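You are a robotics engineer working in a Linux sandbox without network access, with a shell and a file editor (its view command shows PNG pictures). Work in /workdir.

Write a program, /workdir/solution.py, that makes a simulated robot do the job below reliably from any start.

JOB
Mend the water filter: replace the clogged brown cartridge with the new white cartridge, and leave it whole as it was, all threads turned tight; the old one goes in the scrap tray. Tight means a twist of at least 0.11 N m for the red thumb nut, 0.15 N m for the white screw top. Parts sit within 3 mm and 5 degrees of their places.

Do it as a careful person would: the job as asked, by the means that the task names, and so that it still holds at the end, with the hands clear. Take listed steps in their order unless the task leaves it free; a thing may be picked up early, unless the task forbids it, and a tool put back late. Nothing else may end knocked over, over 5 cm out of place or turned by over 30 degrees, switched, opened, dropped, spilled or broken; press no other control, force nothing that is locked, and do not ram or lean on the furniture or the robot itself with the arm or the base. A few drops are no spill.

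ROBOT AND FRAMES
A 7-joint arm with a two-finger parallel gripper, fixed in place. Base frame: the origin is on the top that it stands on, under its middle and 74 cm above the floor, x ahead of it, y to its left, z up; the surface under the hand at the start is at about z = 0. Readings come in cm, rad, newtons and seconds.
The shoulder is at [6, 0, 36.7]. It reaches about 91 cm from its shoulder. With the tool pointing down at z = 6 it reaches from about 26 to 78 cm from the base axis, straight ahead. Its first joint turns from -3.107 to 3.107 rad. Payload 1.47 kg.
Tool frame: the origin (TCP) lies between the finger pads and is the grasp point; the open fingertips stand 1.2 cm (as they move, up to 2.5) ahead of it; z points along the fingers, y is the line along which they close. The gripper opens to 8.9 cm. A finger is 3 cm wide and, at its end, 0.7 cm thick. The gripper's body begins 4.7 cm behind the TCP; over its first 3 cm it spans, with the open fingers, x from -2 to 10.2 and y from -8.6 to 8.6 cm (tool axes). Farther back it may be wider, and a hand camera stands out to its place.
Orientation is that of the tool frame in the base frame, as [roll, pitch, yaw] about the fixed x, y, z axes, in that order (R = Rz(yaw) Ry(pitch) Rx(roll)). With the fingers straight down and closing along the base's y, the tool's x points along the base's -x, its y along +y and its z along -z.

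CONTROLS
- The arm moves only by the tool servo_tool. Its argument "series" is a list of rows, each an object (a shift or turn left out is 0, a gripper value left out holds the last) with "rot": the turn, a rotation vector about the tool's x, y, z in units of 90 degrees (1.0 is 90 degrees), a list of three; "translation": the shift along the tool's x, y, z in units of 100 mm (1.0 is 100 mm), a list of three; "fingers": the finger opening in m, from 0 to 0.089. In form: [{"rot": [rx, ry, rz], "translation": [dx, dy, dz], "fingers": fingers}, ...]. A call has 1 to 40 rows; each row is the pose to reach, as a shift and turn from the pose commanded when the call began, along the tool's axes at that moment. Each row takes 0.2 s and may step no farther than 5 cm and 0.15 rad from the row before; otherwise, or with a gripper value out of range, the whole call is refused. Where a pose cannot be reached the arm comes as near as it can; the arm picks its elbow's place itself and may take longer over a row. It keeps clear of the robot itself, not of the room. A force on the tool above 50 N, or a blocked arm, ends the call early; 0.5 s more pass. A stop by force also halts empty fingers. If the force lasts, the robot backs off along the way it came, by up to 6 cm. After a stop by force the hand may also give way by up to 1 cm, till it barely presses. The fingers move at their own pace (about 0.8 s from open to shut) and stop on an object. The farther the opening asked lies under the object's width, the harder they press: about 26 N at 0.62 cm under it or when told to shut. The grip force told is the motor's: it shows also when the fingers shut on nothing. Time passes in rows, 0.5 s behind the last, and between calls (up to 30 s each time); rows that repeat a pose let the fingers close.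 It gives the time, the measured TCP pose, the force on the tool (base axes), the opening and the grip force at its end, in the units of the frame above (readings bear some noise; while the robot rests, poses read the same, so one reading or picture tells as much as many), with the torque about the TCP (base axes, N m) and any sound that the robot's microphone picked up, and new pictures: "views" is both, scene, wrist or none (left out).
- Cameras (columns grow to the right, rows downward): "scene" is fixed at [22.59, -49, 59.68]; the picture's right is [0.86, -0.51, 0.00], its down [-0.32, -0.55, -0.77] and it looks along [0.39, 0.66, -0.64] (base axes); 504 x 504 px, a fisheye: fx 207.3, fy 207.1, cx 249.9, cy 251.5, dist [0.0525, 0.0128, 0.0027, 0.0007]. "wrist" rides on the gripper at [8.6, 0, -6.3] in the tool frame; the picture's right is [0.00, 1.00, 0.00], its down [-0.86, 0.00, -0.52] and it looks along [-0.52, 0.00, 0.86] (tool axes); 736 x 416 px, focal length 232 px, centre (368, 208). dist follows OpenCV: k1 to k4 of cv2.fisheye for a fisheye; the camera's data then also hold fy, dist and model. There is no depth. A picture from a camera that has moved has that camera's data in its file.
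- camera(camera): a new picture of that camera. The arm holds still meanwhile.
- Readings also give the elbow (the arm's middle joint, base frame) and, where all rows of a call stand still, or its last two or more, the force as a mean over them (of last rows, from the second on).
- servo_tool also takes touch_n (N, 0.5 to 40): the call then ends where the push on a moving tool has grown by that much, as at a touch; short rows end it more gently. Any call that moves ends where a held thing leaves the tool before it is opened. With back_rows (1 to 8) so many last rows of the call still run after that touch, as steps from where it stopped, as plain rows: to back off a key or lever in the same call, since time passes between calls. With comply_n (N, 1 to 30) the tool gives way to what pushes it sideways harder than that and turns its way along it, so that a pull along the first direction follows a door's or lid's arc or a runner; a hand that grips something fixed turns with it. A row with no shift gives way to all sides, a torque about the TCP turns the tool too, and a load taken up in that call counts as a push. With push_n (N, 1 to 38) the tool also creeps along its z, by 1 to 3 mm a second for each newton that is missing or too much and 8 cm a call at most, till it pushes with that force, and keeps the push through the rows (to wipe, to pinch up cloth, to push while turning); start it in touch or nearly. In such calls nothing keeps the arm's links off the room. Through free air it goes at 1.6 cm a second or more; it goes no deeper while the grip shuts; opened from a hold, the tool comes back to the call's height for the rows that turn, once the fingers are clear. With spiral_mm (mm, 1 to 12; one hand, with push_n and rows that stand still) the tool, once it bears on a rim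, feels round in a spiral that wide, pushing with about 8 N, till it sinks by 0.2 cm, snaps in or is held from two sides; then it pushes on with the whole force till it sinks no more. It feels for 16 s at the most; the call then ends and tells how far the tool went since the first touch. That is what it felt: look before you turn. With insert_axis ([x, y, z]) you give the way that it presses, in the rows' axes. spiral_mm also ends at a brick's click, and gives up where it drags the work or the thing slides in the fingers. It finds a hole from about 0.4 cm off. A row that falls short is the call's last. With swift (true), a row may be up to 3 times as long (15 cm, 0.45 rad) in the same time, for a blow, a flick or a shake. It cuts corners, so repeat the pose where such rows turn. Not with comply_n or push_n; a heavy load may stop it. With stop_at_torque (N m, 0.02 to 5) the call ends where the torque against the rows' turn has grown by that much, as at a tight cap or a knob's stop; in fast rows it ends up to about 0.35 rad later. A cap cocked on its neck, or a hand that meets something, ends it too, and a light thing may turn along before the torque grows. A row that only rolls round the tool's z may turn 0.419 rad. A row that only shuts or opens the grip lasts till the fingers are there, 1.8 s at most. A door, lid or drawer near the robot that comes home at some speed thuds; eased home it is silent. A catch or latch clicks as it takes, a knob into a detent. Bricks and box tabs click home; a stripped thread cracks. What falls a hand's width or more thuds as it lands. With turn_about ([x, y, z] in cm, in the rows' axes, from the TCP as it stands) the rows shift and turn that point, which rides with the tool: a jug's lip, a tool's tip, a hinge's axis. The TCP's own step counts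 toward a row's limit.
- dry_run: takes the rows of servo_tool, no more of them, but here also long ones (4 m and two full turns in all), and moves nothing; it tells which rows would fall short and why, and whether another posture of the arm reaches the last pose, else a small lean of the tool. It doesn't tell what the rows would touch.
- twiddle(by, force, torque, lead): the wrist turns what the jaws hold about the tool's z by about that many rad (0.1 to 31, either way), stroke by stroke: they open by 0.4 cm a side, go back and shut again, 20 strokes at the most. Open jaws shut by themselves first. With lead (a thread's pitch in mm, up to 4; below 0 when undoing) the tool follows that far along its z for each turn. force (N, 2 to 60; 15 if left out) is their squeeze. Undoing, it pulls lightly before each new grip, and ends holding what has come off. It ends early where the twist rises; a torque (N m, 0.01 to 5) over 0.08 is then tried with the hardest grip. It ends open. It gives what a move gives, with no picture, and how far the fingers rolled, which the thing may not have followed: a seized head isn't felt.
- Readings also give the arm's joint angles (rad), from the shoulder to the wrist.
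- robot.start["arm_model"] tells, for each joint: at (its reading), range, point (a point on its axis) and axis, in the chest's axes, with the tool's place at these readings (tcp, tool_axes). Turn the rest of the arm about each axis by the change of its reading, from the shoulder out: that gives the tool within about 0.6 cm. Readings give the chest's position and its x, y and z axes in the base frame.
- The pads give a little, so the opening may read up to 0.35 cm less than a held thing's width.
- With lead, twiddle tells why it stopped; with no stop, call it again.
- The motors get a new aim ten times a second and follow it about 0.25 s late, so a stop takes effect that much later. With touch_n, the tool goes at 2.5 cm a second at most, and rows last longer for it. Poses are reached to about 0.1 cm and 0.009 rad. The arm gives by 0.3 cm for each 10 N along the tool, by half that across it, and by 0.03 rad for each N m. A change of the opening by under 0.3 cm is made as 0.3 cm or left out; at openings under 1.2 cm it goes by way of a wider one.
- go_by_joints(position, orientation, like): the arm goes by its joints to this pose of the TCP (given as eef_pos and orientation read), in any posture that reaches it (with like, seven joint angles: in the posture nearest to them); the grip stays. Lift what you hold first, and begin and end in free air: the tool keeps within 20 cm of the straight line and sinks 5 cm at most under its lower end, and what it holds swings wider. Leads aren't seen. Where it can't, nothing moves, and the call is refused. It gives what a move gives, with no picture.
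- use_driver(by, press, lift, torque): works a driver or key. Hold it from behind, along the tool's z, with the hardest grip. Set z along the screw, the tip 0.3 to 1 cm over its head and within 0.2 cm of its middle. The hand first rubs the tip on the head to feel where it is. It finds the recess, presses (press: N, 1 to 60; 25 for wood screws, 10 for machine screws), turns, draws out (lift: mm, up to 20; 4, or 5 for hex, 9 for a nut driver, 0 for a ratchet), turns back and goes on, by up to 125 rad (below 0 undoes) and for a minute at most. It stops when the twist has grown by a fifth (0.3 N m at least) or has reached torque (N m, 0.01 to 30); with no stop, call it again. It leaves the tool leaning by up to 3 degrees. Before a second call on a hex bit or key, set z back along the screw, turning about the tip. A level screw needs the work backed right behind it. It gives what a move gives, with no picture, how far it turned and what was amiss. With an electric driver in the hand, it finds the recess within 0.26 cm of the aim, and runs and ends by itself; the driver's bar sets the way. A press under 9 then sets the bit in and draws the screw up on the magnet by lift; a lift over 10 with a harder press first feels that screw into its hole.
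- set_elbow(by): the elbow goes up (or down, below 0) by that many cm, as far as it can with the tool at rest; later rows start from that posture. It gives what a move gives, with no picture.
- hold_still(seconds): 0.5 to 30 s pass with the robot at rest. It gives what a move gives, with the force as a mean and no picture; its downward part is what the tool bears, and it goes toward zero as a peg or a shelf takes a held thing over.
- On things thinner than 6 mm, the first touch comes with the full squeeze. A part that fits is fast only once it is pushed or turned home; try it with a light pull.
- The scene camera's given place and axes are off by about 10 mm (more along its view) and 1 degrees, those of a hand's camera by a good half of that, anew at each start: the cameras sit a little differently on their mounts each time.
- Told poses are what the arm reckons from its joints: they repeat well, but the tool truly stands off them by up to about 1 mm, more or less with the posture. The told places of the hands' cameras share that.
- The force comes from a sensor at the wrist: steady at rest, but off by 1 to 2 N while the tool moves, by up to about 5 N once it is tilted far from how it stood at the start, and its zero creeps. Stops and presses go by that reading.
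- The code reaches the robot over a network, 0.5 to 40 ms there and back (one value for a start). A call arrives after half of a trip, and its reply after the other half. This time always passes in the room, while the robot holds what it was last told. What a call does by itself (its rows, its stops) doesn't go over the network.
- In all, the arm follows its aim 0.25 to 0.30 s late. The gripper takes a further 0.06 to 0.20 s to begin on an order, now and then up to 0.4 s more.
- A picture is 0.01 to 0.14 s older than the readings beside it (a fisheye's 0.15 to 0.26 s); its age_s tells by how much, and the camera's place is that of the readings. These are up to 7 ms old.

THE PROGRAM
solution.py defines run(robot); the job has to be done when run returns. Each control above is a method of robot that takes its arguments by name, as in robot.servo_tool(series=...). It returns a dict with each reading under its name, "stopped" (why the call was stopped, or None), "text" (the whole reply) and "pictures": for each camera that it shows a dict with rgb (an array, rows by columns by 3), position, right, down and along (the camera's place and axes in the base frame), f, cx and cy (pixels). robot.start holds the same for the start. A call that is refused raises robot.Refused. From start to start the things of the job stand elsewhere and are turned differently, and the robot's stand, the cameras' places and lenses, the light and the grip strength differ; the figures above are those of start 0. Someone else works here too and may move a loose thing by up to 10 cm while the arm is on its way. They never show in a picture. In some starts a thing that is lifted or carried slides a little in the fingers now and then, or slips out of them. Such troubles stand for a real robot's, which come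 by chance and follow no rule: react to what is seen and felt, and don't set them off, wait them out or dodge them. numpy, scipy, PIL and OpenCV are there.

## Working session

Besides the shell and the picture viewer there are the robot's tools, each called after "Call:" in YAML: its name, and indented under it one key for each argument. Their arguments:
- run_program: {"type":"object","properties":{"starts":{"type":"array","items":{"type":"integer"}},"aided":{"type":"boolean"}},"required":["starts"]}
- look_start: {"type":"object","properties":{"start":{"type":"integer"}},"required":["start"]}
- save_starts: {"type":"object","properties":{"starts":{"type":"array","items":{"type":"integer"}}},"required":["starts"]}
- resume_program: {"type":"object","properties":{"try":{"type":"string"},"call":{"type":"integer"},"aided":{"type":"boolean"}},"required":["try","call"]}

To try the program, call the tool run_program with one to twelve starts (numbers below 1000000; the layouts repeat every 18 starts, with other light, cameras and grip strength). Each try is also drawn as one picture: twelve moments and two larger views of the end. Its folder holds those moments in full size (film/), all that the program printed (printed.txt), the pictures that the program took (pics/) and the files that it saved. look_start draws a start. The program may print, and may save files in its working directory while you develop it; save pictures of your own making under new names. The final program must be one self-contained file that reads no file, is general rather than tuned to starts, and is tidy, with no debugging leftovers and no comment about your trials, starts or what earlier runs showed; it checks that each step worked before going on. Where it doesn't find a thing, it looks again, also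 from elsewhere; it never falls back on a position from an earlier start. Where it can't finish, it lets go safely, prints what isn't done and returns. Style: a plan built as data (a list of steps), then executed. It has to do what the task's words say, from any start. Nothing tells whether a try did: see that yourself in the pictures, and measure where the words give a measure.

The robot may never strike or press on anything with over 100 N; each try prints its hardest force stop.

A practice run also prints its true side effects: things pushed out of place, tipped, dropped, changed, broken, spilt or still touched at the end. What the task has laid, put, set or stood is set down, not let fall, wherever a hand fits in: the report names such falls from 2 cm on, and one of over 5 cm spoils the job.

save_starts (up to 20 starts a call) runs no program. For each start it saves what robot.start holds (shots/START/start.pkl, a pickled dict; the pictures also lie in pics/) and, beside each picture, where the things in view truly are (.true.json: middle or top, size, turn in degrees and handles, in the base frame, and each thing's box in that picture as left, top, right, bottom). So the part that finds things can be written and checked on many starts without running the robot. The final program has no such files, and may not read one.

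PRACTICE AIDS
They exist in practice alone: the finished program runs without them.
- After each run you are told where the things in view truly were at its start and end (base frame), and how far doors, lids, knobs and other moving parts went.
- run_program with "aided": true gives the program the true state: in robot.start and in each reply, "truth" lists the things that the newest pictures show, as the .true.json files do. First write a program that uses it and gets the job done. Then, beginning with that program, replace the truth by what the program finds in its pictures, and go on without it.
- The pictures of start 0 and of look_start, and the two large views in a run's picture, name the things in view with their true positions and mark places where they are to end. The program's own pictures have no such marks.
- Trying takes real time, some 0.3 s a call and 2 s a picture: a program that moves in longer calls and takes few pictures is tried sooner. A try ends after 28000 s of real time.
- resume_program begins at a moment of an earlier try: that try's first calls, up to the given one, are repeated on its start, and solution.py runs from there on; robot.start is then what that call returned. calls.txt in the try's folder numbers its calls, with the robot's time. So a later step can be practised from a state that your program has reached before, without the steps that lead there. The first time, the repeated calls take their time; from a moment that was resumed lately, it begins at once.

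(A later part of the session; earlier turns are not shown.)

Call:
run_program:
  starts: [5,7,8,11,13,2]
  aided: true

```text
start 5: the program ran to its end; ended at 62 s after 39 calls; force stops 0; side effects: none; picture: runs/013_start5/film.png
truly, at the start (base frame, cm): water filter base middle [30.9, -39.5, 8.3], turned -88.0 degrees; new white cartridge middle [15.9, -12.2, 2.7], turned -8.0 degrees; carbon block middle [30.9, -39.5, 8.8], turned -88.0 degrees; pressure plate middle [30.9, -39.5, 10.8], turned -88.0 degrees; filter cover middle [30.9, -39.5, 8.9], turned -88.0 degrees; red thumb nut middle [30.9, -39.5, 12.3], turned -88.0 degrees; white screw top middle [30.9, -39.5, 16.4], turned -88.0 degrees; clogged brown cartridge middle [30.9, -39.5, 4.2], turned -88.0 degrees; filter scrap top [21.1, -61.1, 0.4], turned -87.0 degrees; water filter leaflet middle [52.5, -38.2, 13.3], turned -95.0 degrees; cartridge board middle [21.0, -16.5, 0.4], turned -83.0 degrees
truly, at the end (base frame, cm): water filter base middle [30.9, -39.5, 8.3], turned -88.0 degrees; new white cartridge middle [15.9, -12.2, 2.7], turned -8.0 degrees; carbon block middle [30.9, -39.5, 8.8], turned -88.0 degrees; pressure plate middle [30.9, -39.5, 10.8], turned -88.0 degrees; filter cover middle [30.9, -39.5, 8.9], turned -88.0 degrees; red thumb nut middle [30.9, -39.5, 12.3], turned -88.0 degrees; white screw top middle [30.9, -39.5, 16.4], turned -88.0 degrees; clogged brown cartridge middle [30.9, -39.5, 4.2], turned -88.0 degrees; filter scrap top [21.1, -61.1, 0.4], turned -87.0 degrees; water filter leaflet middle [52.5, -38.2, 13.3], turned -95.0 degrees; scrap tray middle [21.1, -61.1, 1.5], turned -87.0 degrees
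survey the table: the white cartridge was not found
survey the table: the arm fell short (out of reach)
survey the table: the arm fell short (out of reach)
survey the table: the arm fell short (out of reach)
survey the table: the arm fell short (out of reach)
survey the table: the arm fell short (out of reach)
Not done: survey the table; unscrew the top; take off the cover; unscrew the thumb nut; take off the pressure plate; take off the carbon block; take off the spacer; put the brown cartridge in the scrap tray; fit the white cartridge; fit the spacer; fit the carbon block; fit the pressure plate; screw the thumb nut tight; fit the cover; screw the top tight; lift the hand clear.

start 7: the program ran to its end; ended at 55 s after 30 calls; force stops 0; side effects: none; picture: runs/013_start7/film.png
truly, at the start (base frame, cm): water filter base middle [27.5, -43.9, 8.3], turned -95.0 degrees; new white cartridge middle [24.6, -21.4, 2.8], turned -105.0 degrees; carbon block middle [27.5, -43.9, 8.8], turned -95.0 degrees; pressure plate middle [27.5, -43.9, 10.8], turned -95.0 degrees; filter cover middle [27.5, -43.9, 8.9], turned -95.0 degrees; red thumb nut middle [27.5, -43.9, 12.3], turned -95.0 degrees; white screw top middle [27.5, -43.9, 16.4], turned -95.0 degrees; clogged brown cartridge middle [27.5, -43.9, 4.2], turned -95.0 degrees; filter scrap top [25.1, -68.7, 0.4], turned -103.0 degrees; scrap tray middle [25.1, -68.7, 1.5], turned -103.0 degrees; cartridge board middle [21.2, -25.2, 0.4], turned -86.0 degrees; water filter leaflet middle [53.1, -46.6, 13.3], turned -79.0 degrees
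truly, at the end (base frame, cm): water filter base middle [27.5, -43.9, 8.3], turned -95.0 degrees; new white cartridge middle [24.6, -21.4, 2.8], turned -105.0 degrees; blue spacer middle [27.5, -43.9, 6.7], turned -95.0 degrees; carbon block middle [27.5, -43.9, 8.8], turned -95.0 degrees; filter cover middle [27.5, -43.9, 8.9], turned -95.0 degrees; clogged brown cartridge middle [27.5, -43.9, 4.2], turned -95.0 degrees; cartridge board middle [21.2, -25.2, 0.4], turned -86.0 degrees; yellow t-shirt middle [26.1, 6.7, 3.6], its own corners (two of the hem, then the upper outer ends) [[19.1, 7.3, 0.1], [25.4, 6.2, 0.1], [31.7, 0.6, 1.2], [20.1, 12.3, 0.4]], the middle of its top edge [34.6, 6.4, 0.2], 17% lying open; pipe board middle [24.0, -8.0, -19.3], turned -90.0 degrees; cooling coil middle [19.5, 1.5, -14.4], turned -90.0 degrees; water filter leaflet middle [53.1, -46.6, 13.3], turned -79.0 degrees; cooler can middle [35.8, -1.7, -15.7], turned -90.0 degrees; spirit burner middle [11.2, 2.0, -18.2], turned -90.0 degrees

start 8: the program ran to its end; ended at 49 s after 31 calls; force stops 0; side effects: none; picture: runs/013_start8/film.png
truly, at the start (base frame, cm): water filter base middle [28.8, 34.6, 8.3], turned 68.0 degrees; new white cartridge middle [31.4, 10.0, 2.8], turned -44.0 degrees; carbon block middle [28.8, 34.6, 8.8], turned 68.0 degrees; pressure plate middle [28.8, 34.6, 10.8], turned 68.0 degrees; filter cover middle [28.8, 34.6, 8.9], turned 68.0 degrees; red thumb nut middle [28.8, 34.6, 12.3], turned 68.0 degrees; white screw top middle [28.8, 34.6, 16.4], turned 68.0 degrees; clogged brown cartridge middle [28.8, 34.6, 4.2], turned 68.0 degrees; filter scrap top [27.4, 55.4, 0.4], turned 83.0 degrees; scrap tray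 middle [27.4, 55.4, 1.5], turned 83.0 degrees; water filter leaflet middle [-3.1, 66.5, 13.3], turned 101.0 degrees
truly, at the end (base frame, cm): new white cartridge middle [31.4, 10.0, 2.8], turned -44.0 degrees; cartridge board middle [29.3, 11.5, 0.4], turned 75.0 degrees; yellow t-shirt middle [24.0, -21.7, 3.6], its own corners (two of the hem, then the upper outer ends) [[30.9, -22.3, 0.1], [24.6, -21.2, 0.1], [18.3, -15.6, 1.2], [29.9, -27.3, 0.4]], the middle of its top edge [15.5, -21.4, 0.2], 17% lying open

start 11: the program ran to its end; ended at 56 s after 33 calls; force stops 0; side effects: none; picture: runs/013_start11/film.png
truly, at the start (base frame, cm): water filter base middle [21.1, 40.7, 8.3], turned 49.0 degrees; new white cartridge middle [30.1, 11.0, 2.8], turned 78.0 degrees; blue spacer middle [21.1, 40.7, 6.7], turned 49.0 degrees; carbon block middle [21.1, 40.7, 8.8], turned 49.0 degrees; pressure plate middle [21.1, 40.7, 10.8], turned 49.0 degrees; filter cover middle [21.1, 40.7, 8.9], turned 49.0 degrees; red thumb nut middle [21.1, 40.7, 12.3], turned 49.0 degrees; white screw top middle [21.1, 40.7, 16.4], turned 49.0 degrees; clogged brown cartridge middle [21.1, 40.7, 4.2], turned 49.0 degrees; filter scrap top [25.2, 62.5, 0.4], turned 105.0 degrees; water filter leaflet middle [-3.9, 43.8, 13.3], turned 96.0 degrees
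truly, at the end (base frame, cm): water filter base middle [21.1, 40.7, 8.3], turned 49.0 degrees; new white cartridge middle [30.1, 11.0, 2.8], turned 78.0 degrees; blue spacer middle [21.1, 40.7, 6.7], turned 49.0 degrees; carbon block middle [21.1, 40.7, 8.8], turned 49.0 degrees; pressure plate middle [21.1, 40.7, 10.8], turned 49.0 degrees; filter cover middle [21.1, 40.7, 8.9], turned 49.0 degrees; white screw top middle [21.1, 40.7, 16.4], turned 49.0 degrees; clogged brown cartridge middle [21.1, 40.7, 4.2], turned 49.0 degrees; filter scrap top [25.2, 62.5, 0.4], turned 105.0 degrees; cartridge board middle [29.4, 14.8, 0.4], turned 90.0 degrees; yellow t-shirt middle [24.0, -16.7, 3.6], its own corners (two of the hem, then the upper outer ends) [[30.9, -17.3, 0.1], [24.6, -16.2, 0.1], [18.3, -10.6, 1.2], [29.9, -22.3, 0.4]], the middle of its top edge [15.4, -16.4, 0.2], 17% lying open

start 13: the program ran to its end; ended at 155 s after 83 calls; force stops 0; side effects: none; picture: runs/013_start13/film.png
truly, at the start (base frame, cm): water filter base middle [30.0, -47.7, 8.3], turned 70.0 degrees; new white cartridge middle [30.7, -71.0, 2.8], turned -103.0 degrees; blue spacer middle [30.0, -47.7, 6.7], turned 70.0 degrees; carbon block middle [30.0, -47.7, 8.8], turned 70.0 degrees; pressure plate middle [30.0, -47.7, 10.8], turned 70.0 degrees; filter cover middle [30.0, -47.7, 8.9], turned 70.0 degrees; red thumb nut middle [30.0, -47.7, 12.3], turned 70.0 degrees; white screw top middle [30.0, -47.7, 16.4], turned 70.0 degrees; clogged brown cartridge middle [30.0, -47.7, 4.2], turned 70.0 degrees; filter scrap top [29.9, -19.2, 0.4], turned 111.0 degrees; water filter leaflet middle [0.5, -55.8, 13.3], turned 92.0 degrees
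truly, at the end (base frame, cm): water filter base middle [30.0, -47.7, 8.3], turned 70.0 degrees; new white cartridge middle [30.7, -71.0, 2.8], turned -103.0 degrees; carbon block middle [30.0, -47.7, 8.8], turned 70.0 degrees; pressure plate middle [30.0, -47.7, 10.8], turned 70.0 degrees; filter cover middle [30.0, -47.7, 8.9], turned 70.0 degrees; red thumb nut middle [30.0, -47.7, 12.3], turned 70.0 degrees; white screw top middle [30.0, -47.7, 16.4], turned 70.0 degrees; clogged brown cartridge middle [30.0, -47.7, 4.2], turned 70.0 degrees; filter scrap top [29.9, -19.2, 0.4], turned 111.0 degrees; cartridge board middle [32.9, -67.3, 0.4], turned 109.0 degrees; water filter leaflet middle [0.5, -55.8, 13.3], turned 92.0 degrees
survey the table: the white cartridge was not found
survey the table: the white cartridge was not found
survey the table: the arm fell short (out of reach)
survey the table: the arm fell short (out of reach)
survey the table: the arm fell short (out of reach)
survey the table: the arm fell short (out of reach)
Not done: survey the table; unscrew the top; take off the cover; unscrew the thumb nut; take off the pressure plate; take off the carbon block; take off the spacer; put the brown cartridge in the scrap tray; fit the white cartridge; fit the spacer; fit the carbon block; fit the pressure plate; screw the thumb nut tight; fit the cover; screw the top tight; lift the hand clear.

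start 2: the program ran to its end; ended at 384 s after 203 calls; force stops 0; side effects: none; picture: runs/013_start2/film.png
truly, at the start (base frame, cm): water filter base middle [34.0, -40.7, 8.3], turned -94.0 degrees; new white cartridge middle [24.0, -11.0, 2.6], turned 30.0 degrees; blue spacer middle [34.0, -40.7, 6.7], turned -94.0 degrees; carbon block middle [34.0, -40.7, 8.8], turned -94.0 degrees; pressure plate middle [34.0, -40.7, 10.8], turned -94.0 degrees; filter cover middle [34.0, -40.7, 8.9], turned -94.0 degrees; red thumb nut middle [34.0, -40.7, 12.3], turned -94.0 degrees; white screw top middle [34.0, -40.7, 16.4], turned -94.0 degrees; clogged brown cartridge middle [34.0, -40.7, 4.2], turned -94.0 degrees; filter scrap top [21.4, -65.1, 0.4], turned -101.0 degrees; cartridge board middle [21.9, -16.3, 0.4], turned -91.0 degrees; scrap tray middle [21.4, -65.1, 1.5], turned -101.0 degrees
truly, at the end (base frame, cm): water filter base middle [34.0, -40.7, 8.3], turned -94.0 degrees; new white cartridge middle [24.0, -11.0, 2.6], turned 30.0 degrees; blue spacer middle [34.0, -40.7, 6.7], turned -94.0 degrees; carbon block middle [34.0, -40.7, 8.8], turned -94.0 degrees; pressure plate middle [34.0, -40.7, 10.8], turned -94.0 degrees; filter cover middle [34.0, -40.7, 8.9], turned -94.0 degrees; red thumb nut middle [34.0, -40.7, 12.3], turned -94.0 degrees; white screw top middle [34.0, -40.7, 16.4], turned -94.0 degrees; clogged brown cartridge middle [34.0, -40.7, 4.2], turned -94.0 degrees; filter scrap top [21.4, -65.1, 0.4], turned -101.0 degrees; water filter leaflet middle [55.1, -29.0, 13.3], turned -93.0 degrees; cartridge board middle [21.9, -16.3, 0.4], turned -91.0 degrees
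survey the table: the white cartridge was not found
survey the table: the white cartridge was not found
survey the table: the white cartridge was not found
survey the table: the white cartridge was not found
survey the table: the white cartridge was not found
survey the table: the white cartridge was not found
Not done: survey the table; unscrew the top; take off the cover; unscrew the thumb nut; take off the pressure plate; take off the carbon block; take off the spacer; put the brown cartridge in the scrap tray; fit the white cartridge; fit the spacer; fit the carbon block; fit the pressure plate; screw the thumb nut tight; fit the cover; screw the top tight; lift the hand clear.
```

```bash
cd /workdir && for s in 5 7 8 11 13 2; do echo "--- $s"; grep -v '^   #' runs/013_start$s/log.txt | head -24 | grep -v approach | cut -c1-220|head -8; grep -c NONE runs/013_start$s/log.txt; done; grep -v '^   #' runs/013_start2/log.txt | head -22 | cut -c1-150; tail -12 runs/013_start5/log.txt | cut -c1-250
```

```text
--- 5
== survey the table
 calibrate 7 [ 0.02 -0.59  0.62] [0.25 0.04 0.63] sup=0.92 [ 30.84 -39.6    0.  ] err=[-0.06 -0.1   0.  ] tilt=0 [] cpu0.5
 examine white cartridge False true=(array([ 15.9, -12.2,   2.7]), 18) [] cpu0.4
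 examine white cartridge False true=(array([ 15.9, -12.2,   2.7]), 18) [] cpu0.3
 examine white cartridge False true=(array([ 15.9, -12.2,   2.7]), 18) [] cpu0.0
8
--- 7
== survey the table
 calibrate 7 [-0.42  0.41 -0.5 ] [ 0.33 -0.08 -0.02] sup=0.90 [ 27.49 -43.95   0.  ] err=[-0.01 -0.05  0.  ] tilt=0 [] cpu0.5
 examine white cartridge True [ 24.64 -21.38   2.83] mytilt=0.9 err=[0.04 0.02 0.03] tilt=0 [0.88, 0.88, 0.82, 0.52, 0.84] cpu0.9
== unscrew the top
1
--- 8
== survey the table
 calibrate 7 [ 0.33 -0.24  0.05] [ 0.47 -0.19  0.72] sup=0.91 [28.77 34.64  0.  ] err=[-0.03  0.04  0.  ] tilt=0 [] cpu0.6
 examine white cartridge True [31.44 10.05  2.83] mytilt=0.8 err=[0.04 0.05 0.03] tilt=0 [0.77, 0.79, 0.78, 0.77, 0.42] cpu0.9
== unscrew the top
1
--- 11
== survey the table
 calibrate 7 [ 0.06 -0.18  0.74] [0.06 0.7  0.17] sup=0.94 [21.13 40.67  0.  ] err=[ 0.03 -0.03  0.  ] tilt=0 [] cpu0.6
 examine white cartridge True [30.14 11.04  2.79] mytilt=1.0 err=[ 0.04  0.04 -0.01] tilt=0 [0.81, 0.82, 0.82, 0.68, 0.74] cpu1.3
== unscrew the top
1
--- 13
== survey the table
 calibrate 7 [ 0.5  -0.34  0.28] [-0.08  0.16 -0.44] sup=0.90 [ 30.09 -47.68   0.  ] err=[0.09 0.02 0.  ] tilt=0 [] cpu0.5
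 examine white cartridge False true=(array([ 30.7, -71. ,   2.8]), 0) [] cpu3.9
 examine white cartridge False true=(array([ 30.7, -71. ,   2.8]), 0) [0.21, 0.23, 0.26, 0.34, 0.35] cpu1.1
 examine white cartridge False true=(array([ 30.7, -71. ,   2.8]), 0) [0.27, 0.27, 0.37, 0.26, 0.22] cpu0.8
11
--- 2
== survey the table
 calibrate 7 [ 0.09 -0.18 -0.66] [-0.43  0.02  0.3 ] sup=0.90 [ 34.   -40.77   0.  ] err=[-0.   -0.07  0.  ] tilt=0 [] cpu0.5
 examine white cartridge False true=(array([ 24. , -11. ,   2.6]), 17) [] cpu0.8
 examine white cartridge False true=(array([ 24. , -11. ,   2.6]), 17) [0.37, 0.37, 0.41, 0.1, 0.44] cpu0.5
 examine white cartridge False true=(array([ 24. , -11. ,   2.6]), 17) [0.26, 0.28, 0.3, 0.29, 0.2] cpu0.5
41
== survey the table
 approach [ 29.31 -38.43  42.  ] head=0.17 [] cpu0.1
 approach [  8.03 -44.91  42.  ] head=-0.33 [] cpu0.0
 approach [-13.75 -40.39  42.  ] head=-0.83 [] cpu0.0
 approach [  4.28 -45.46  42.  ] head=-0.52 [] cpu0.0
 approach NONE [] cpu0.1
 approach [ 54.61 -17.7   42.  ] head=-2.80 [] cpu0.1
 approach [ 34.02 -40.52  27.  ] head=-1.77 [] cpu0.0
 approach [ 34.02 -40.52  27.  ] head=2.92 [] cpu0.0
 approach [ 34.02 -40.52  27.  ] head=1.43 [] cpu0.0
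 approach [ 34.02 -40.52  27.  ] head=-0.17 [] cpu0.0
 approach [ 34.02 -40.52  21.5 ] head=-0.17 [] cpu0.0
 approach [ 28.1  -39.54  28.  ] head=-0.17 [] cpu0.0
 approach [ 35.38 -30.62  27.  ] head=1.43 [] cpu0.0
 calibrate 7 [ 0.09 -0.18 -0.66] [-0.43  0.02  0.3 ] sup=0.90 [ 34.   -40.77   0.  ] err=[-0.   -0.07  0.  ] tilt=0 [] cpu0.5
 approach NONE [] cpu0.4
 approach NONE [] cpu0.4
 examine white cartridge False true=(array([ 24. , -11. ,   2.6]), 17) [] cpu0.8
 approach [ 46.   -47.53  13.  ] head=-2.51 [] cpu0.2
 approach NONE [] cpu0.0
 examine white cartridge False true=(array([ 24. , -11. ,   2.6]), 17) [0.37, 0.37, 0.41, 0.1, 0.44] cpu0.5
 approach [48.78 -8.83 20.  ] head=2.20 [] cpu0.2
   #33 servo t=57.7 p=[ 42.88 -56.35  37.3 ] F=[ 0.6  0.  -0.2] w=8.89 g=0.0   out of reach, approached as far as the arm can: row 7 (row 7: the arm is stretched; short by 1.9 cm and 0.0 rad) joints allow a turn about the tool's z of: [1.571, -4.712]
!! TROUBLE the arm fell short (out of reach)
   #34 servo t=58.5 p=[ 42.88 -56.22  37.51] F=[ 0.3 -0.1 -0.3] w=8.89 g=0.1   out of reach, approached as far as the arm can: row 1 (row 1: the arm is stretched; short by 2.1 cm and 0.0 rad) joints allow a turn about the tool's z of: [1.571, -4.712]
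!! TROUBLE the arm fell short (out of reach)
   #35 servo t=59.2 p=[ 42.72 -56.08  38.51] F=[ 0.3 -0.2 -0.1] w=8.89 g=0.1   out of reach, approached as far as the arm can: row 1 (row 1: the arm is stretched; short by 1.2 cm and 0.0 rad) joints allow a turn about the tool's z of: [1.571, -4.712]
!! TROUBLE the arm fell short (out of reach)
   #36 servo t=59.9 p=[ 42.67 -56.    38.9 ] F=[ 0.2  0.  -0.1] w=8.89 g=0.2   out of reach, approached as far as the arm can: row 1 (row 1: the arm is stretched; short by 1.5 cm and 0.0 rad) joints allow a turn about the tool's z of: [1.571, -4.712]
!! TROUBLE the arm fell short (out of reach)
   #37 servo t=60.6 p=[ 42.68 -55.85  39.1 ] F=[0.3 0.  0. ] w=8.89 g=0.1   out of reach, approached as far as the arm can: row 1 (row 1: the arm is stretched; short by 1.3 cm and 0.0 rad) joints allow a turn about the tool's z of: [1.571, -4.712]
!! TROUBLE the arm fell short (out of reach)
   #38 servo t=61.4 p=[ 42.67 -55.86  39.08] F=[ 0.2  0.  -0.1] w=8.89 g=0.0   joints allow a turn about the tool's z of: [1.571, -4.712]
   #39 servo t=62.5 p=[ 42.6  -55.81  34.02] F=[ 0.3  0.  -0.2] w=8.89 g=0.1   joints allow a turn about the tool's z of: [1.571, -4.887]
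```

```bash
cd /workdir; ls; cat build.sh; wc -l src/*.py; cat src/a_head.py src/b_geom.py src/c_kin.py src/d_things.py
```

```text
build.sh
cal.pkl
dev.py
devlog.py
e1.py
e10.py
e2.py
e3.py
e4.py
e5.py
e6.py
e7.py
e8.py
e9.py
geo.py
lg.sh
lib0.py
multi.py
pics
runs
sheet.py
shots
solution.py
src
start0
t1.py
t2.py
t3.py
t4.py
t5.py
t6.py
t7.py
t8.py
v
#!/bin/sh
# build.sh [dev ["step title to stop at"]]
cat src/*.py > solution.py
if [ "$1" = dev ]; then cat devlog.py >> solution.py; [ -n "$2" ] && echo "STOP_AT = '$2'" >> solution.py; fi
python3 -c "import ast;ast.parse(open('solution.py').read())" && wc -l solution.py
   17 src/a_head.py
   93 src/b_geom.py
   73 src/c_kin.py
   97 src/d_things.py
  176 src/e_view.py
  119 src/f_table.py
  182 src/g_arm.py
  221 src/h_eyes.py
  343 src/i_job.py
 1321 total
"""Replace the clogged cartridge of the water filter.

The filter is a stack of parts on an upright rod.  The program surveys the table with the hand camera,
takes the stack off part by part, swaps the cartridge and builds the stack up again.  Parts low on the
rod are held with a leaning hand, so that the rod passes beside the gripper's body.
Lengths are in cm, angles in rad, forces in N and twists in N m.
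"""
from dataclasses import dataclass, replace

import cv2
import numpy as np
from scipy import ndimage
from scipy.optimize import least_squares
from scipy.spatial.transform import Rotation

UP = np.array([0.0, 0.0, 1.0])
HEADINGS = np.arange(20) * np.pi / 10


# ---------------------------------------------------------------- geometry

class Trouble(Exception):
    """A step could not be done."""


class Slipped(Trouble):
    """The held part has left the fingers."""


def unit(v):
    v = np.asarray(v, float)
    return v / np.maximum(np.linalg.norm(v, axis=-1, keepdims=True), 1e-12)


def turn(rotvec):
    return cv2.Rodrigues(np.asarray(rotvec, float))[0]


def turn_between(start, end):
    """The rotation vector, in the outer frame, that takes one orientation to another."""
    return Rotation.from_matrix(end @ start.T).as_rotvec()


def tilt_to(axis):
    """The least rotation that takes the vertical to this axis."""
    normal = np.cross(UP, axis)
    if np.linalg.norm(normal) < 1e-9:
        return np.eye(3) if axis[2] > 0 else turn([np.pi, 0, 0])
    return turn(unit(normal) * np.arctan2(np.linalg.norm(normal), axis[2]))


def level(heading):
    return np.array([np.cos(heading), np.sin(heading), 0.0])


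def bearing(vector):
    return np.arctan2(vector[1], vector[0])


def apart(one, other):
    """The level distance between two places."""
    return np.linalg.norm(np.asarray(one)[..., :2] - other[:2], axis=-1)


def ring(radius, angles):
    return radius * np.column_stack([np.cos(angles), np.sin(angles), np.zeros(len(angles))])


def at_height(point, z):
    return np.array([point[0], point[1], z])


def hand_axes(heading, lean=0.0):
    """Tool axes, fingers down, the camera's side toward the heading and the hand leaning that way."""
    x = level(heading)
    return np.column_stack([x, np.cross(-UP, x), -UP]) @ turn([0, -lean, 0])


@dataclass
class Pose:
    p: np.ndarray
    R: np.ndarray

    def apply(self, points):
        return np.asarray(points) @ self.R.T + self.p

    def local(self, points):
        return (np.asarray(points) - self.p) @ self.R

    def __matmul__(self, other):
        return Pose(self.apply(other.p), self.R @ other.R)

    def inverse(self):
        return Pose(-self.p @ self.R, self.R.T)

    def shifted(self, shift):
        return Pose(self.p + shift, self.R)

    def nudged(self, twist):
        return Pose(self.p + twist[:3], turn(twist[3:]) @ self.R)

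    def raised_to(self, z):
        return Pose(at_height(self.p, z), self.R)

    def toward(self, other, share):
        return Pose(self.p + share * (other.p - self.p), turn(share * turn_between(self.R, other.R)) @ self.R)


def upright(place, heading=0.0):
    return Pose(np.array(place, float), turn(heading * UP))


# ---------------------------------------------------------------- the arm's kinematics

class Kinematics:
    """Forward and inverse kinematics from the arm model that the robot tells."""

    def __init__(self, start):
        model = start["arm_model"]
        chest = Pose(np.array(start["chest position"], float), np.array(start["chest axes"], float).T)
        self.rest = np.array(model["at"], float)
        self.low, self.high = np.array(model["range"], float).T
        self.points = chest.apply(model["point"])
        self.axes = unit(np.array(model["axis"], float) @ chest.R.T)
        self.tool = Pose(chest.apply(model["tcp"]), Rotation.from_euler("xyz", start["orientation"]).as_matrix())
        self.shoulder = self.points[0]

    def chain(self, joints):
        """The tool's pose, and a point and the axis of each joint."""
        R, t = np.eye(3), np.zeros(3)
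        points, axes = np.empty((7, 3)), np.empty((7, 3))
        for i, change in enumerate(joints - self.rest):
            points[i], axes[i] = R @ self.points[i] + t, R @ self.axes[i]
            R = R @ turn(self.axes[i] * change)
            t = points[i] - R @ self.points[i]
        return Pose(R @ self.tool.p + t, R @ self.tool.R), points, axes

    def solve(self, goal, joints, rounds=40):
        """Joint angles near the given ones that reach the goal, or None."""
        joints = np.array(joints, float)
        for _ in range(rounds):
            tool, points, axes = self.chain(joints)
            error = np.r_[(goal.p - tool.p) / 30, turn_between(tool.R, goal.R)]
            size = np.linalg.norm(error)
            if size < 1e-3:
                return joints
            jacobian = np.vstack([np.cross(axes, tool.p - points).T / 30, axes.T])
            step = jacobian.T @ np.linalg.solve(jacobian @ jacobian.T + (1e-4 + 0.02 * size) * np.eye(6), error)
            joints += step * min(1.0, 0.5 / np.abs(step).max())
        return None

    def margin(self, joints):
        """How far the posture is from the joints' ends, a stretched elbow and an upper arm that leans far back."""
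        return min((joints - self.low).min(), (self.high - joints).min(), joints[3] - 0.55, joints[1] + 0.8)

    def postures(self, goal, near):
        """Elbow-up postures that reach the goal, the nearest to the given one first."""
        offset = goal.p - 24 * goal.R[:, 2] - self.shoulder
        azimuth = np.arctan2(offset[1], offset[0])
        roll = np.pi + azimuth - np.arctan2(goal.R[1, 1], goal.R[0, 1]) - np.pi / 2
        seeds = [near] + [[azimuth, 0.1, 0.0, 2.1, wrist, bend, roll - wrist]
                          for wrist, bend in ((0, 0.8), (1.4, 0.8), (-1.4, 0.8), (0, -0.6), (2.4, 0.8), (-2.4, 0.8))]
        found = []
        for seed in seeds:
            joints = self.solve(goal, seed)
            if joints is None:
                continue
            joints[::2] = (joints[::2] + np.pi) % (2 * np.pi) - np.pi
            if self.margin(joints) > 0.12 and abs(joints[2]) < 1.3 \
                    and all(np.abs(joints - other).max() > 0.4 for other in found):
                found.append(joints)
        return sorted(found, key=lambda joints: np.abs(joints - near).sum() + 3 * abs(joints[2]))

    def follow(self, joints, start, end):
        """The postures along a straight move of the tool, or None where it can't be followed."""
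        count = int(max(np.linalg.norm(end.p - start.p) / 3, np.linalg.norm(turn_between(start.R, end.R)) / 0.2)) + 1
        path = [joints]
        for share in np.arange(1, count + 1) / count:
            joints = self.solve(start.toward(end, share), joints, 12)
            if joints is None or self.margin(joints) < 0.1 or np.abs(joints - path[-1]).max() > 0.45:
                return None
            path.append(joints)
        return path


# ---------------------------------------------------------------- the filter's parts

@dataclass(frozen=True)
class Shape:
    """A stack of coaxial cylinders (radius, bottom, top) with a hole; screens only hide what is behind them."""
    cylinders: tuple
    hole: float = 0.0
    screens: tuple = ()

    @property
    def radius(self):
        return max(radius for radius, _, _ in self.cylinders)

    @property
    def height(self):
        return max(top for _, _, top in self.cylinders)

    def hull(self, margin=0.0):
        """Points around the shape."""
        angles = np.arange(12) * np.pi / 6
        return np.vstack([ring(self.radius + margin, angles) + z * UP for z in (-margin, self.height + margin)])

    def hides(self, points, eye):
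        """Which of these points the shape hides from the eye."""
        ray = eye - points
        rise = np.where(np.abs(ray[:, 2]) < 1e-6, 1e-6, ray[:, 2])
        nearest = -(points[:, :2] * ray[:, :2]).sum(1) / np.maximum((ray[:, :2] ** 2).sum(1), 1e-9)
        hidden = np.zeros(len(points), bool)
        for radius, bottom, top in self.cylinders + self.screens:
            first, last = np.clip(np.sort([(bottom + 0.01 - points[:, 2]) / rise,
                                           (top - 0.01 - points[:, 2]) / rise], axis=0), 0, 1)
            closest = points[:, :2] + np.clip(nearest, first, last)[:, None] * ray[:, :2]
            hidden |= (last > first) & (np.linalg.norm(closest, axis=1) < radius - 0.002)
        return hidden

    def outline(self, eye, spacing):
        """Points and tangents of the edges that the eye sees, in the shape's own frame."""
        points, tangents = [], []
        rims = [(radius, z) for radius, bottom, top in self.cylinders for z in (bottom, top)]
        rims = [(radius, z) for radius, z in rims
                if not any(z == other_z and 0 < other - radius < 0.15 for other, other_z in rims)]
        if self.hole:
            rims += [(self.hole, 0.0), (self.hole, self.height)]
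        for radius, z in rims:
            angles = np.linspace(0, 2 * np.pi, int(np.clip(2 * np.pi * radius / spacing, 8, 120)), endpoint=False)
            points.append(ring(radius, angles) + z * UP)
            tangents.append(ring(1.0, angles + np.pi / 2))
        for radius, bottom, top in self.cylinders:
            if np.hypot(eye[0], eye[1]) > radius:
                half = np.arccos(radius / np.hypot(eye[0], eye[1]))
                heights = np.arange(bottom + spacing / 2, top, spacing)
                for side in ring(radius, np.arctan2(eye[1], eye[0]) + np.array([-half, half])):
                    points.append(side + heights[:, None] * UP)
                    tangents.append(np.tile(UP, (len(heights), 1)))
        points, tangents = np.vstack(points), np.vstack(tangents)
        seen = ~self.hides(points, eye)
        return points[seen], tangents[seen]


@dataclass(frozen=True)
class Part:
    name: str
    shape: Shape
    seat: float  # height of its bottom in the whole filter
    grip: float  # height of the tool point over its bottom
    lean: float = 0.0
    pitch: float = 0.0  # of its thread, in mm
    travel: float = 0.0  # how far its thread draws it down
    twist: float = 0.0  # to which it is turned tight

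    @property
    def width(self):
        return 2 * self.shape.radius

    def on_rod(self, height):
        return tuple((radius, height + bottom, height + top) for radius, bottom, top in self.shape.cylinders)

    def grasp(self, heading):
        """The tool's pose in the part's frame."""
        return Pose(self.grip * UP + (0.25 if self.lean else 0.0) * level(heading), hand_axes(heading, self.lean))


LEAN = np.radians(38)
ROD_TIP = 16.6
BASE = ((7.2, 0.0, 1.5), (4.1, 1.5, 2.5))
CARTRIDGE = Shape(((2.5, 0.0, 0.3), (2.42, 0.3, 3.7), (2.5, 3.7, 4.0)), 0.45)
OLD = Part("brown cartridge", CARTRIDGE, seat=2.2, grip=4.6, lean=LEAN)
NEW = Part("white cartridge", CARTRIDGE, seat=2.2, grip=4.6, lean=LEAN)
SPACER = Part("blue spacer", Shape(((2.2, 0.0, 1.1),), 0.45), seat=6.2, grip=2.9, lean=LEAN)
CARBON = Part("carbon block", Shape(((2.5, 0.0, 3.0),), 0.45), seat=7.3, grip=3.2, lean=LEAN)
PLATE = Part("pressure plate", Shape(((2.7, 0.0, 1.1),), 0.45), seat=10.3, grip=2.45)
NUT = Part("red thumb nut", Shape(((0.8, 0.0, 0.7), (1.5, 0.7, 1.9)), 0.4), seat=11.4, grip=2.8, pitch=1.25, travel=0.9, twist=0.2)
COVER = Part("cover", Shape(((3.6, 0.0, 11.9), (1.7, 11.9, 13.3)), 0.4), seat=2.2, grip=11.0)
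TOP = Part("white screw top", Shape(((1.8, 0.0, 1.8),)), seat=15.5, grip=2.6, pitch=1.0, travel=0.4, twist=0.26)
WHOLE_FILTER = Shape(BASE + ((3.6, 2.5, 14.1), (1.7, 14.1, 15.5)) + TOP.on_rod(TOP.seat))
```

```bash
cd /workdir; cat src/e_view.py src/f_table.py
```

```text
# ---------------------------------------------------------------- pictures

def tool_pose(reply):
    return Pose(np.array(reply["eef_pos"], float), Rotation.from_euler("xyz", reply["orientation"]).as_matrix())


def fingertip(opening):
    """How far the fingertips stand ahead of the tool point."""
    return np.sqrt(5.5 ** 2 - (opening / 2 - 0.9) ** 2) - 2.93


def box_corners(*spans):
    return np.array(np.meshgrid(*spans), float).reshape(3, -1).T


def look_up(image, pixels):
    """The image's values at these pixels, zero outside of it."""
    flat = np.clip(pixels.reshape(-1, 2), -9, 9999).astype(np.float32)
    padded = np.resize(flat, (len(flat) // 1024 + 1, 1024, 2))
    values = cv2.remap(image, padded, None, cv2.INTER_LINEAR).reshape((-1,) + image.shape[2:])
    return values[:len(flat)].reshape(pixels.shape[:-1] + image.shape[2:])


class Camera:
    """What is learnt about the hand camera: how it sits on its mount, and how the table looks to it."""

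    def __init__(self):
        self.error = Pose(np.zeros(3), np.eye(3))
        self.wood = (34.0, 0.47)

    def learn_colours(self, views):
        colours = np.vstack([view.hsv[:240:4, ::4].reshape(-1, 3) for view in views])
        hue, saturation, value = colours.T
        woody = (hue > 24) & (hue < 46) & (saturation > 0.3) & (saturation < 0.72) & (value > 0.2)
        if woody.any():
            self.wood = tuple(np.median(colours[woody, :2], axis=0))


class View:
    """A picture of the hand camera."""

    def __init__(self, reply, camera):
        picture = reply["pictures"]["wrist"]
        self.camera = camera
        self.tool, self.opening = tool_pose(reply), reply["gripper_width"]
        self.told = Pose(np.array(picture["position"], float),
                         np.column_stack([picture[axis] for axis in ("right", "down", "along")]))
        self.focal, self.middle = picture["f"], np.array([picture["cx"], picture["cy"]]) - 0.5
        self.rgb = cv2.GaussianBlur(np.asarray(picture["rgb"], np.float32) / 255, (0, 0), 0.7)
        self.hsv = cv2.cvtColor(cv2.GaussianBlur(self.rgb, (0, 0), 0.8), cv2.COLOR_RGB2HSV)
        self.in_the_way = []

    @property
    def eye(self):
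        return self.told @ self.camera.error

    def pixels(self, points):
        """Where points that are given in the camera's frame lie in the picture."""
        depth = points[..., 2:]
        return np.where(depth > 0.5, self.middle + self.focal * points[..., :2] / np.maximum(depth, 0.5), -99)

    def project(self, points):
        return self.pixels(self.eye.local(points))

    def open_part(self, margin=0.1):
        """1 where neither the gripper nor what is in the way covers the picture."""
        mask = np.zeros(self.rgb.shape[:2], np.float32)
        mask[2:-14, 2:-2] = 1
        inner, tip, edge = self.opening / 2 - margin, fingertip(self.opening) + margin, 1.5 + margin
        solids = list(self.in_the_way)
        for side in (-1, 1):
            finger = box_corners([-edge, edge], side * np.array([inner, inner + 0.9 + 2 * margin]), [tip - 5.5, tip])
            linkage = np.vstack([box_corners([-edge, edge], side * (inner + np.array([0.3, 2.8])), [tip - 3.8]),
                                 box_corners([-edge, edge], side * np.array([1.5, 8.6]), [-6.5])])
            solids += [self.tool.apply(finger), self.tool.apply(linkage)]
        for solid in solids:
            cv2.fillConvexPoly(mask, cv2.convexHull(np.round(self.project(solid)).astype(np.int32)), 0)
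        return mask

    def colour(self, name):
        """1 where the picture has this colour."""
        hue, saturation, value = np.moveaxis(self.hsv, -1, 0)
        wood_hue, wood_saturation = self.camera.wood
        if name == "wood":
            mask = (np.abs(hue - wood_hue - 0.5) < 6) & (saturation > max(0.27, wood_saturation - 0.18)) \
                & (saturation < wood_saturation + 0.25) & (value > 0.08)
        elif name == "white":
            mask = (saturation < 0.24) & (value > 0.4)
        elif name == "orange":
            mask = (hue > 5) & (hue < wood_hue - 8) & (saturation > 0.6) & (value > 0.25)
        elif name == "blue":
            mask = (hue > 195) & (hue < 245) & (saturation > 0.4) & (value > 0.15)
        return mask.astype(np.float32)

    def edge_field(self, blur):
        """The strength of the picture's edges, as a vector at twice the angle of their normal."""
        across, down = (cv2.Sobel(self.rgb, cv2.CV_32F, *order, scale=0.125) for order in ((1, 0), (0, 1)))
        field = np.dstack([(across ** 2 - down ** 2).sum(-1), 2 * (across * down).sum(-1)])
        field = cv2.GaussianBlur(field, (0, 0), blur)
        return field / (np.linalg.norm(field, axis=-1, keepdims=True) + 0.02 ** 2) * self.open_part()[..., None]

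    def trace(self, shape, pose, spacing):
        """The outline of a shape that is posed in the camera's frame: its points, their pixels and normals."""
        points, tangents = shape.outline(pose.inverse().p, spacing * np.linalg.norm(pose.p) / self.focal)
        pixels = self.pixels(pose.apply(points))
        return points, pixels, unit(self.pixels(pose.apply(points + 0.01 * tangents)) - pixels)[:, ::-1] * [1, -1]

    def likeness(self, field, shape, pose, shifts):
        """How well the edges bear out the shape at this pose, moved by each of the shifts."""
        eye = self.eye
        pose = eye.inverse() @ pose
        points, _, normals = self.trace(shape, pose, 5)
        doubled = np.column_stack([normals[:, 0] ** 2 - normals[:, 1] ** 2, 2 * normals[:, 0] * normals[:, 1]])
        found = look_up(field, self.pixels(pose.apply(points) + (shifts @ eye.R)[:, None]))
        agreement = np.maximum((found * doubled).sum(-1), 0)
        return (agreement ** 3 / np.maximum((found ** 2).sum(-1), 1e-6)).sum(1) / max(len(points), 1)

    def edges(self, shape, pose, reach):
        """The outline's points in view, the edge pixels found for them, the normals there and the edges' strengths."""
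        points, pixels, normals = self.trace(shape, pose, 3)
        offsets = np.arange(-reach - 1, reach + 1.1, 0.5)
        lines = pixels[:, None] + offsets[:, None] * normals[:, None]
        seen = look_up(self.open_part(), lines).min(1) > 0.5
        profiles = look_up(self.rgb, lines[seen])
        slopes = np.linalg.norm(profiles[:, 2:] - profiles[:, :-2], axis=-1)
        best = 1 + np.argmax(slopes[:, 1:-1] * np.exp(-0.7 * (offsets[2:-2] / reach) ** 2), axis=1)
        before, peak, after = (slopes[np.arange(len(best)), best + k] for k in (-1, 0, 1))
        fine = np.clip(0.25 * (after - before) / np.maximum(2 * peak - before - after, 1e-6), -0.5, 0.5)
        found = pixels[seen] + (offsets[best + 1] + fine)[:, None] * normals[seen]
        return points[seen], found, normals[seen], np.clip((peak - 0.01) / 0.04, 0, 1)


def fit_outline(views, shape, seen_as, count, reaches):
    """Fits some values so that the shape, at seen_as(values, view) in each camera's frame, lies on the edges.

    Gives the values and the share of the outline that the pictures bear out.
    """
    values = np.zeros(count)
    for reach in reaches:
        matches = [view.edges(shape, seen_as(values, view), reach) for view in views]
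        strengths = np.concatenate([match[3] for match in matches])
        if len(strengths) < 12:
            return values, 0.0

        def gaps(values):
            return np.concatenate([((view.pixels(seen_as(values, view).apply(points)) - found) * normals).sum(1)
                                   for view, (points, found, normals, _) in zip(views, matches)])

        values = least_squares(lambda values: np.r_[gaps(values) * strengths, 0.5 * values], values,
                               loss="cauchy", f_scale=0.25 * reach, xtol=1e-4, ftol=1e-4).x
    return values, float(np.mean(strengths * (np.abs(gaps(values)) < 1.2)))


def fit_pose(views, shape, pose, freedoms, reaches=(4, 2.5, 2)):
    """Fits a shape's pose along the freedoms (rows of shift and turn); gives it with its support."""
    values, support = fit_outline(views, shape, lambda values, view: view.eye.inverse() @ pose.nudged(values @ freedoms),
                                  len(freedoms), reaches)
    return pose.nudged(values @ freedoms), support


def search(views, shape, poses, shifts, keep=3):
    """The few best fitting out of these poses, each moved by each of the shifts."""
    fields = [view.edge_field(1.5) for view in views]
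    found = []
    for pose in poses:
        scores = sum(view.likeness(field, shape, pose, shifts) for view, field in zip(views, fields))
        found.append((scores.max(), pose.shifted(shifts[scores.argmax()])))
    return [pose for _, pose in sorted(found, key=lambda pair: -pair[0])[:keep]]


def square(radius, step):
    """Level shifts on a square grid."""
    line = np.arange(-round(radius / step), round(radius / step) + 1) * step
    return box_corners(line, line, [0])


# ---------------------------------------------------------------- the table and what stands on it

class Table:
    """A map of the table in 1 cm cells, from the places where the pictures show bare wood."""

    CORNER = np.array([-60.0, -95.0, 0.0])
    SIZE = (155, 191, 45)
    TALLEST = 28

    def __init__(self, views):
        self.views = views
        self.open_parts = [view.open_part(0.4) for view in views]
        self.cells = np.moveaxis(np.indices(self.SIZE[:2] + (1,))[..., 0], 0, -1) + self.CORNER
        self.bare = self.count("wood", [0])[..., 0] > min(1.5, len(views) / 2)
        self.room = None

    def count(self, colour, heights):
        """In how many pictures each cell, at each of these heights, is in line with this colour (None: any)."""
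        points = self.cells[:, :, None] + np.multiply.outer(heights, UP)
        return sum(look_up(open_part if colour is None else open_part * view.colour(colour), view.project(points))
                   for view, open_part in zip(self.views, self.open_parts))

    def share(self, colour, height):
        return self.count(colour, [height])[..., 0] / np.maximum(self.count(None, [height])[..., 0], 1)

    @staticmethod
    def round_mean(layer, inner, outer):
        distance = np.hypot(*np.mgrid[-12:13, -12:13])
        kernel = ((distance >= inner) & (distance <= outer)).astype(np.float32)
        return cv2.filter2D(layer.astype(np.float32), -1, kernel / kernel.sum(), borderType=cv2.BORDER_CONSTANT)

    def peaks(self, score, least, spacing, most=4):
        """The places of a score's highest peaks."""
        score, places = score.copy(), []
        while score.max() > least and len(places) < most:
            near = apart(self.cells, self.cells.reshape(-1, 3)[score.argmax()]) < spacing
            crest = near & (score > 0.85 * score.max())
            places.append(np.average(self.cells[crest], axis=0, weights=score[crest]))
            score[near] = 0
        return places

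    def island(self, colour, height, face, around):
        """How much each place looks like a face (inner and outer radius) of this colour with bare table around."""
        share = self.share(colour, height)
        return self.round_mean(share, *face) * (1.15 - self.round_mean(self.bare, 0, face[1])) \
            * self.round_mean(self.bare * (1 - share), *around) ** 2

    def carve(self, known):
        """Works out how far each place is from what stands on the table, apart from the known cells."""
        unseen = self.count("wood", np.arange(0, self.TALLEST, 2)) < 0.7
        solid = np.zeros(self.SIZE, bool)
        solid[..., :self.TALLEST] = np.repeat(np.logical_and.accumulate(unseen, axis=-1), 2, axis=-1)
        solid[known] = False
        self.room = ndimage.distance_transform_edt(~solid).astype(np.float32)

    def room_at(self, points):
        return ndimage.map_coordinates(self.room, (points - self.CORNER).T, order=1, mode="nearest") - 0.5


def hand_balls(opening):
    """Balls (x, y, z, radius) in the tool's frame that fill the hand."""
    half, tip = opening / 2, fingertip(opening)
    finger = np.array([[-0.9, half + 0.4, tip - 0.6, 0.6], [0.9, half + 0.4, tip - 0.6, 0.6],
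                       [0, half + 0.3, tip - 2.3, 1.4], [0, half + 1.2, tip - 4.8, 1.8],
                       [0, half + 2.1, -6.0, 2.0], [0, 2.5, -8.5, 3.3], [8.9, 0.9, -7.3, 2.2]])
    body = [[5.5, 0, -9.5, 2.8], [0, 0, -12, 5.5], [0, 0, -18, 5.0], [0, 0, -24, 5.5], [7.6, 0, -24.7, 6.0]]
    return np.vstack([finger, finger * [1, -1, 1, 1], body])


class Scene:
    """Where things are, and how much room the hand has among them."""

    STAND_MIDDLE, STAND_HALF = np.array([0.0, 4.8, 0.0]), np.array([13.3, 17.2, 8.6])
    COLUMN = (6.0, 0.0, 6.5, 44.0)

    def __init__(self):
        self.table = self.filter = self.tray = None
        self.stack = {part: part.seat for part in (OLD, SPACER, CARBON, PLATE, NUT, COVER, TOP)}
        self.loose = {}
        self.uneven = []

    def middle(self, part):
        return self.loose[part].apply(part.shape.height / 2 * UP)

    def off_stand(self, points):
        return np.linalg.norm(np.maximum(np.abs(points - self.STAND_MIDDLE) - self.STAND_HALF, 0), axis=-1)

    def posts(self, ignore=()):
        """The known things as upright cylinders (x, y, radius, height)."""
        posts = [self.COLUMN]
        if self.filter is not None:
            posts.append((*self.filter[:2], 9.6, 1.6))
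            if "rod" not in ignore:
                posts.append((*self.filter[:2], 3.9, 17.4))
        if self.tray is not None and "tray" not in ignore:
            posts.append((*self.tray[:2], 8.6, 3.0))
        for part, pose in self.loose.items():
            if part not in ignore:
                hull, middle = pose.apply(part.shape.hull()), self.middle(part)
                posts.append((*middle[:2], np.linalg.norm((hull - middle)[:, :2], axis=1).max(), hull[:, 2].max()))
        return np.array(posts)

    def chart(self, views):
        """Maps the table anew; the stand and the known things are left to their own shapes."""
        table = Table(views)
        known = self.off_stand(table.cells) < 5
        for x, y, radius, _ in self.posts():
            known |= apart(table.cells, (x, y)) < radius + 1.5
        table.carve(known)
        self.table = table

    def room(self, centres, radii, posts):
        """The least gap between these balls and the things around."""
        aside = np.linalg.norm(centres[:, None, :2] - posts[:, :2], axis=-1) - posts[:, 2]
        off_posts = np.hypot(np.maximum(aside, 0), np.maximum(centres[:, 2:] - posts[:, 3], 0)).min(1)
        off_rest = centres[:, 2] - Table.TALLEST if self.table is None else self.table.room_at(centres)
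        return (np.min([off_posts, off_rest, self.off_stand(centres)], axis=0) - radii).min()
```

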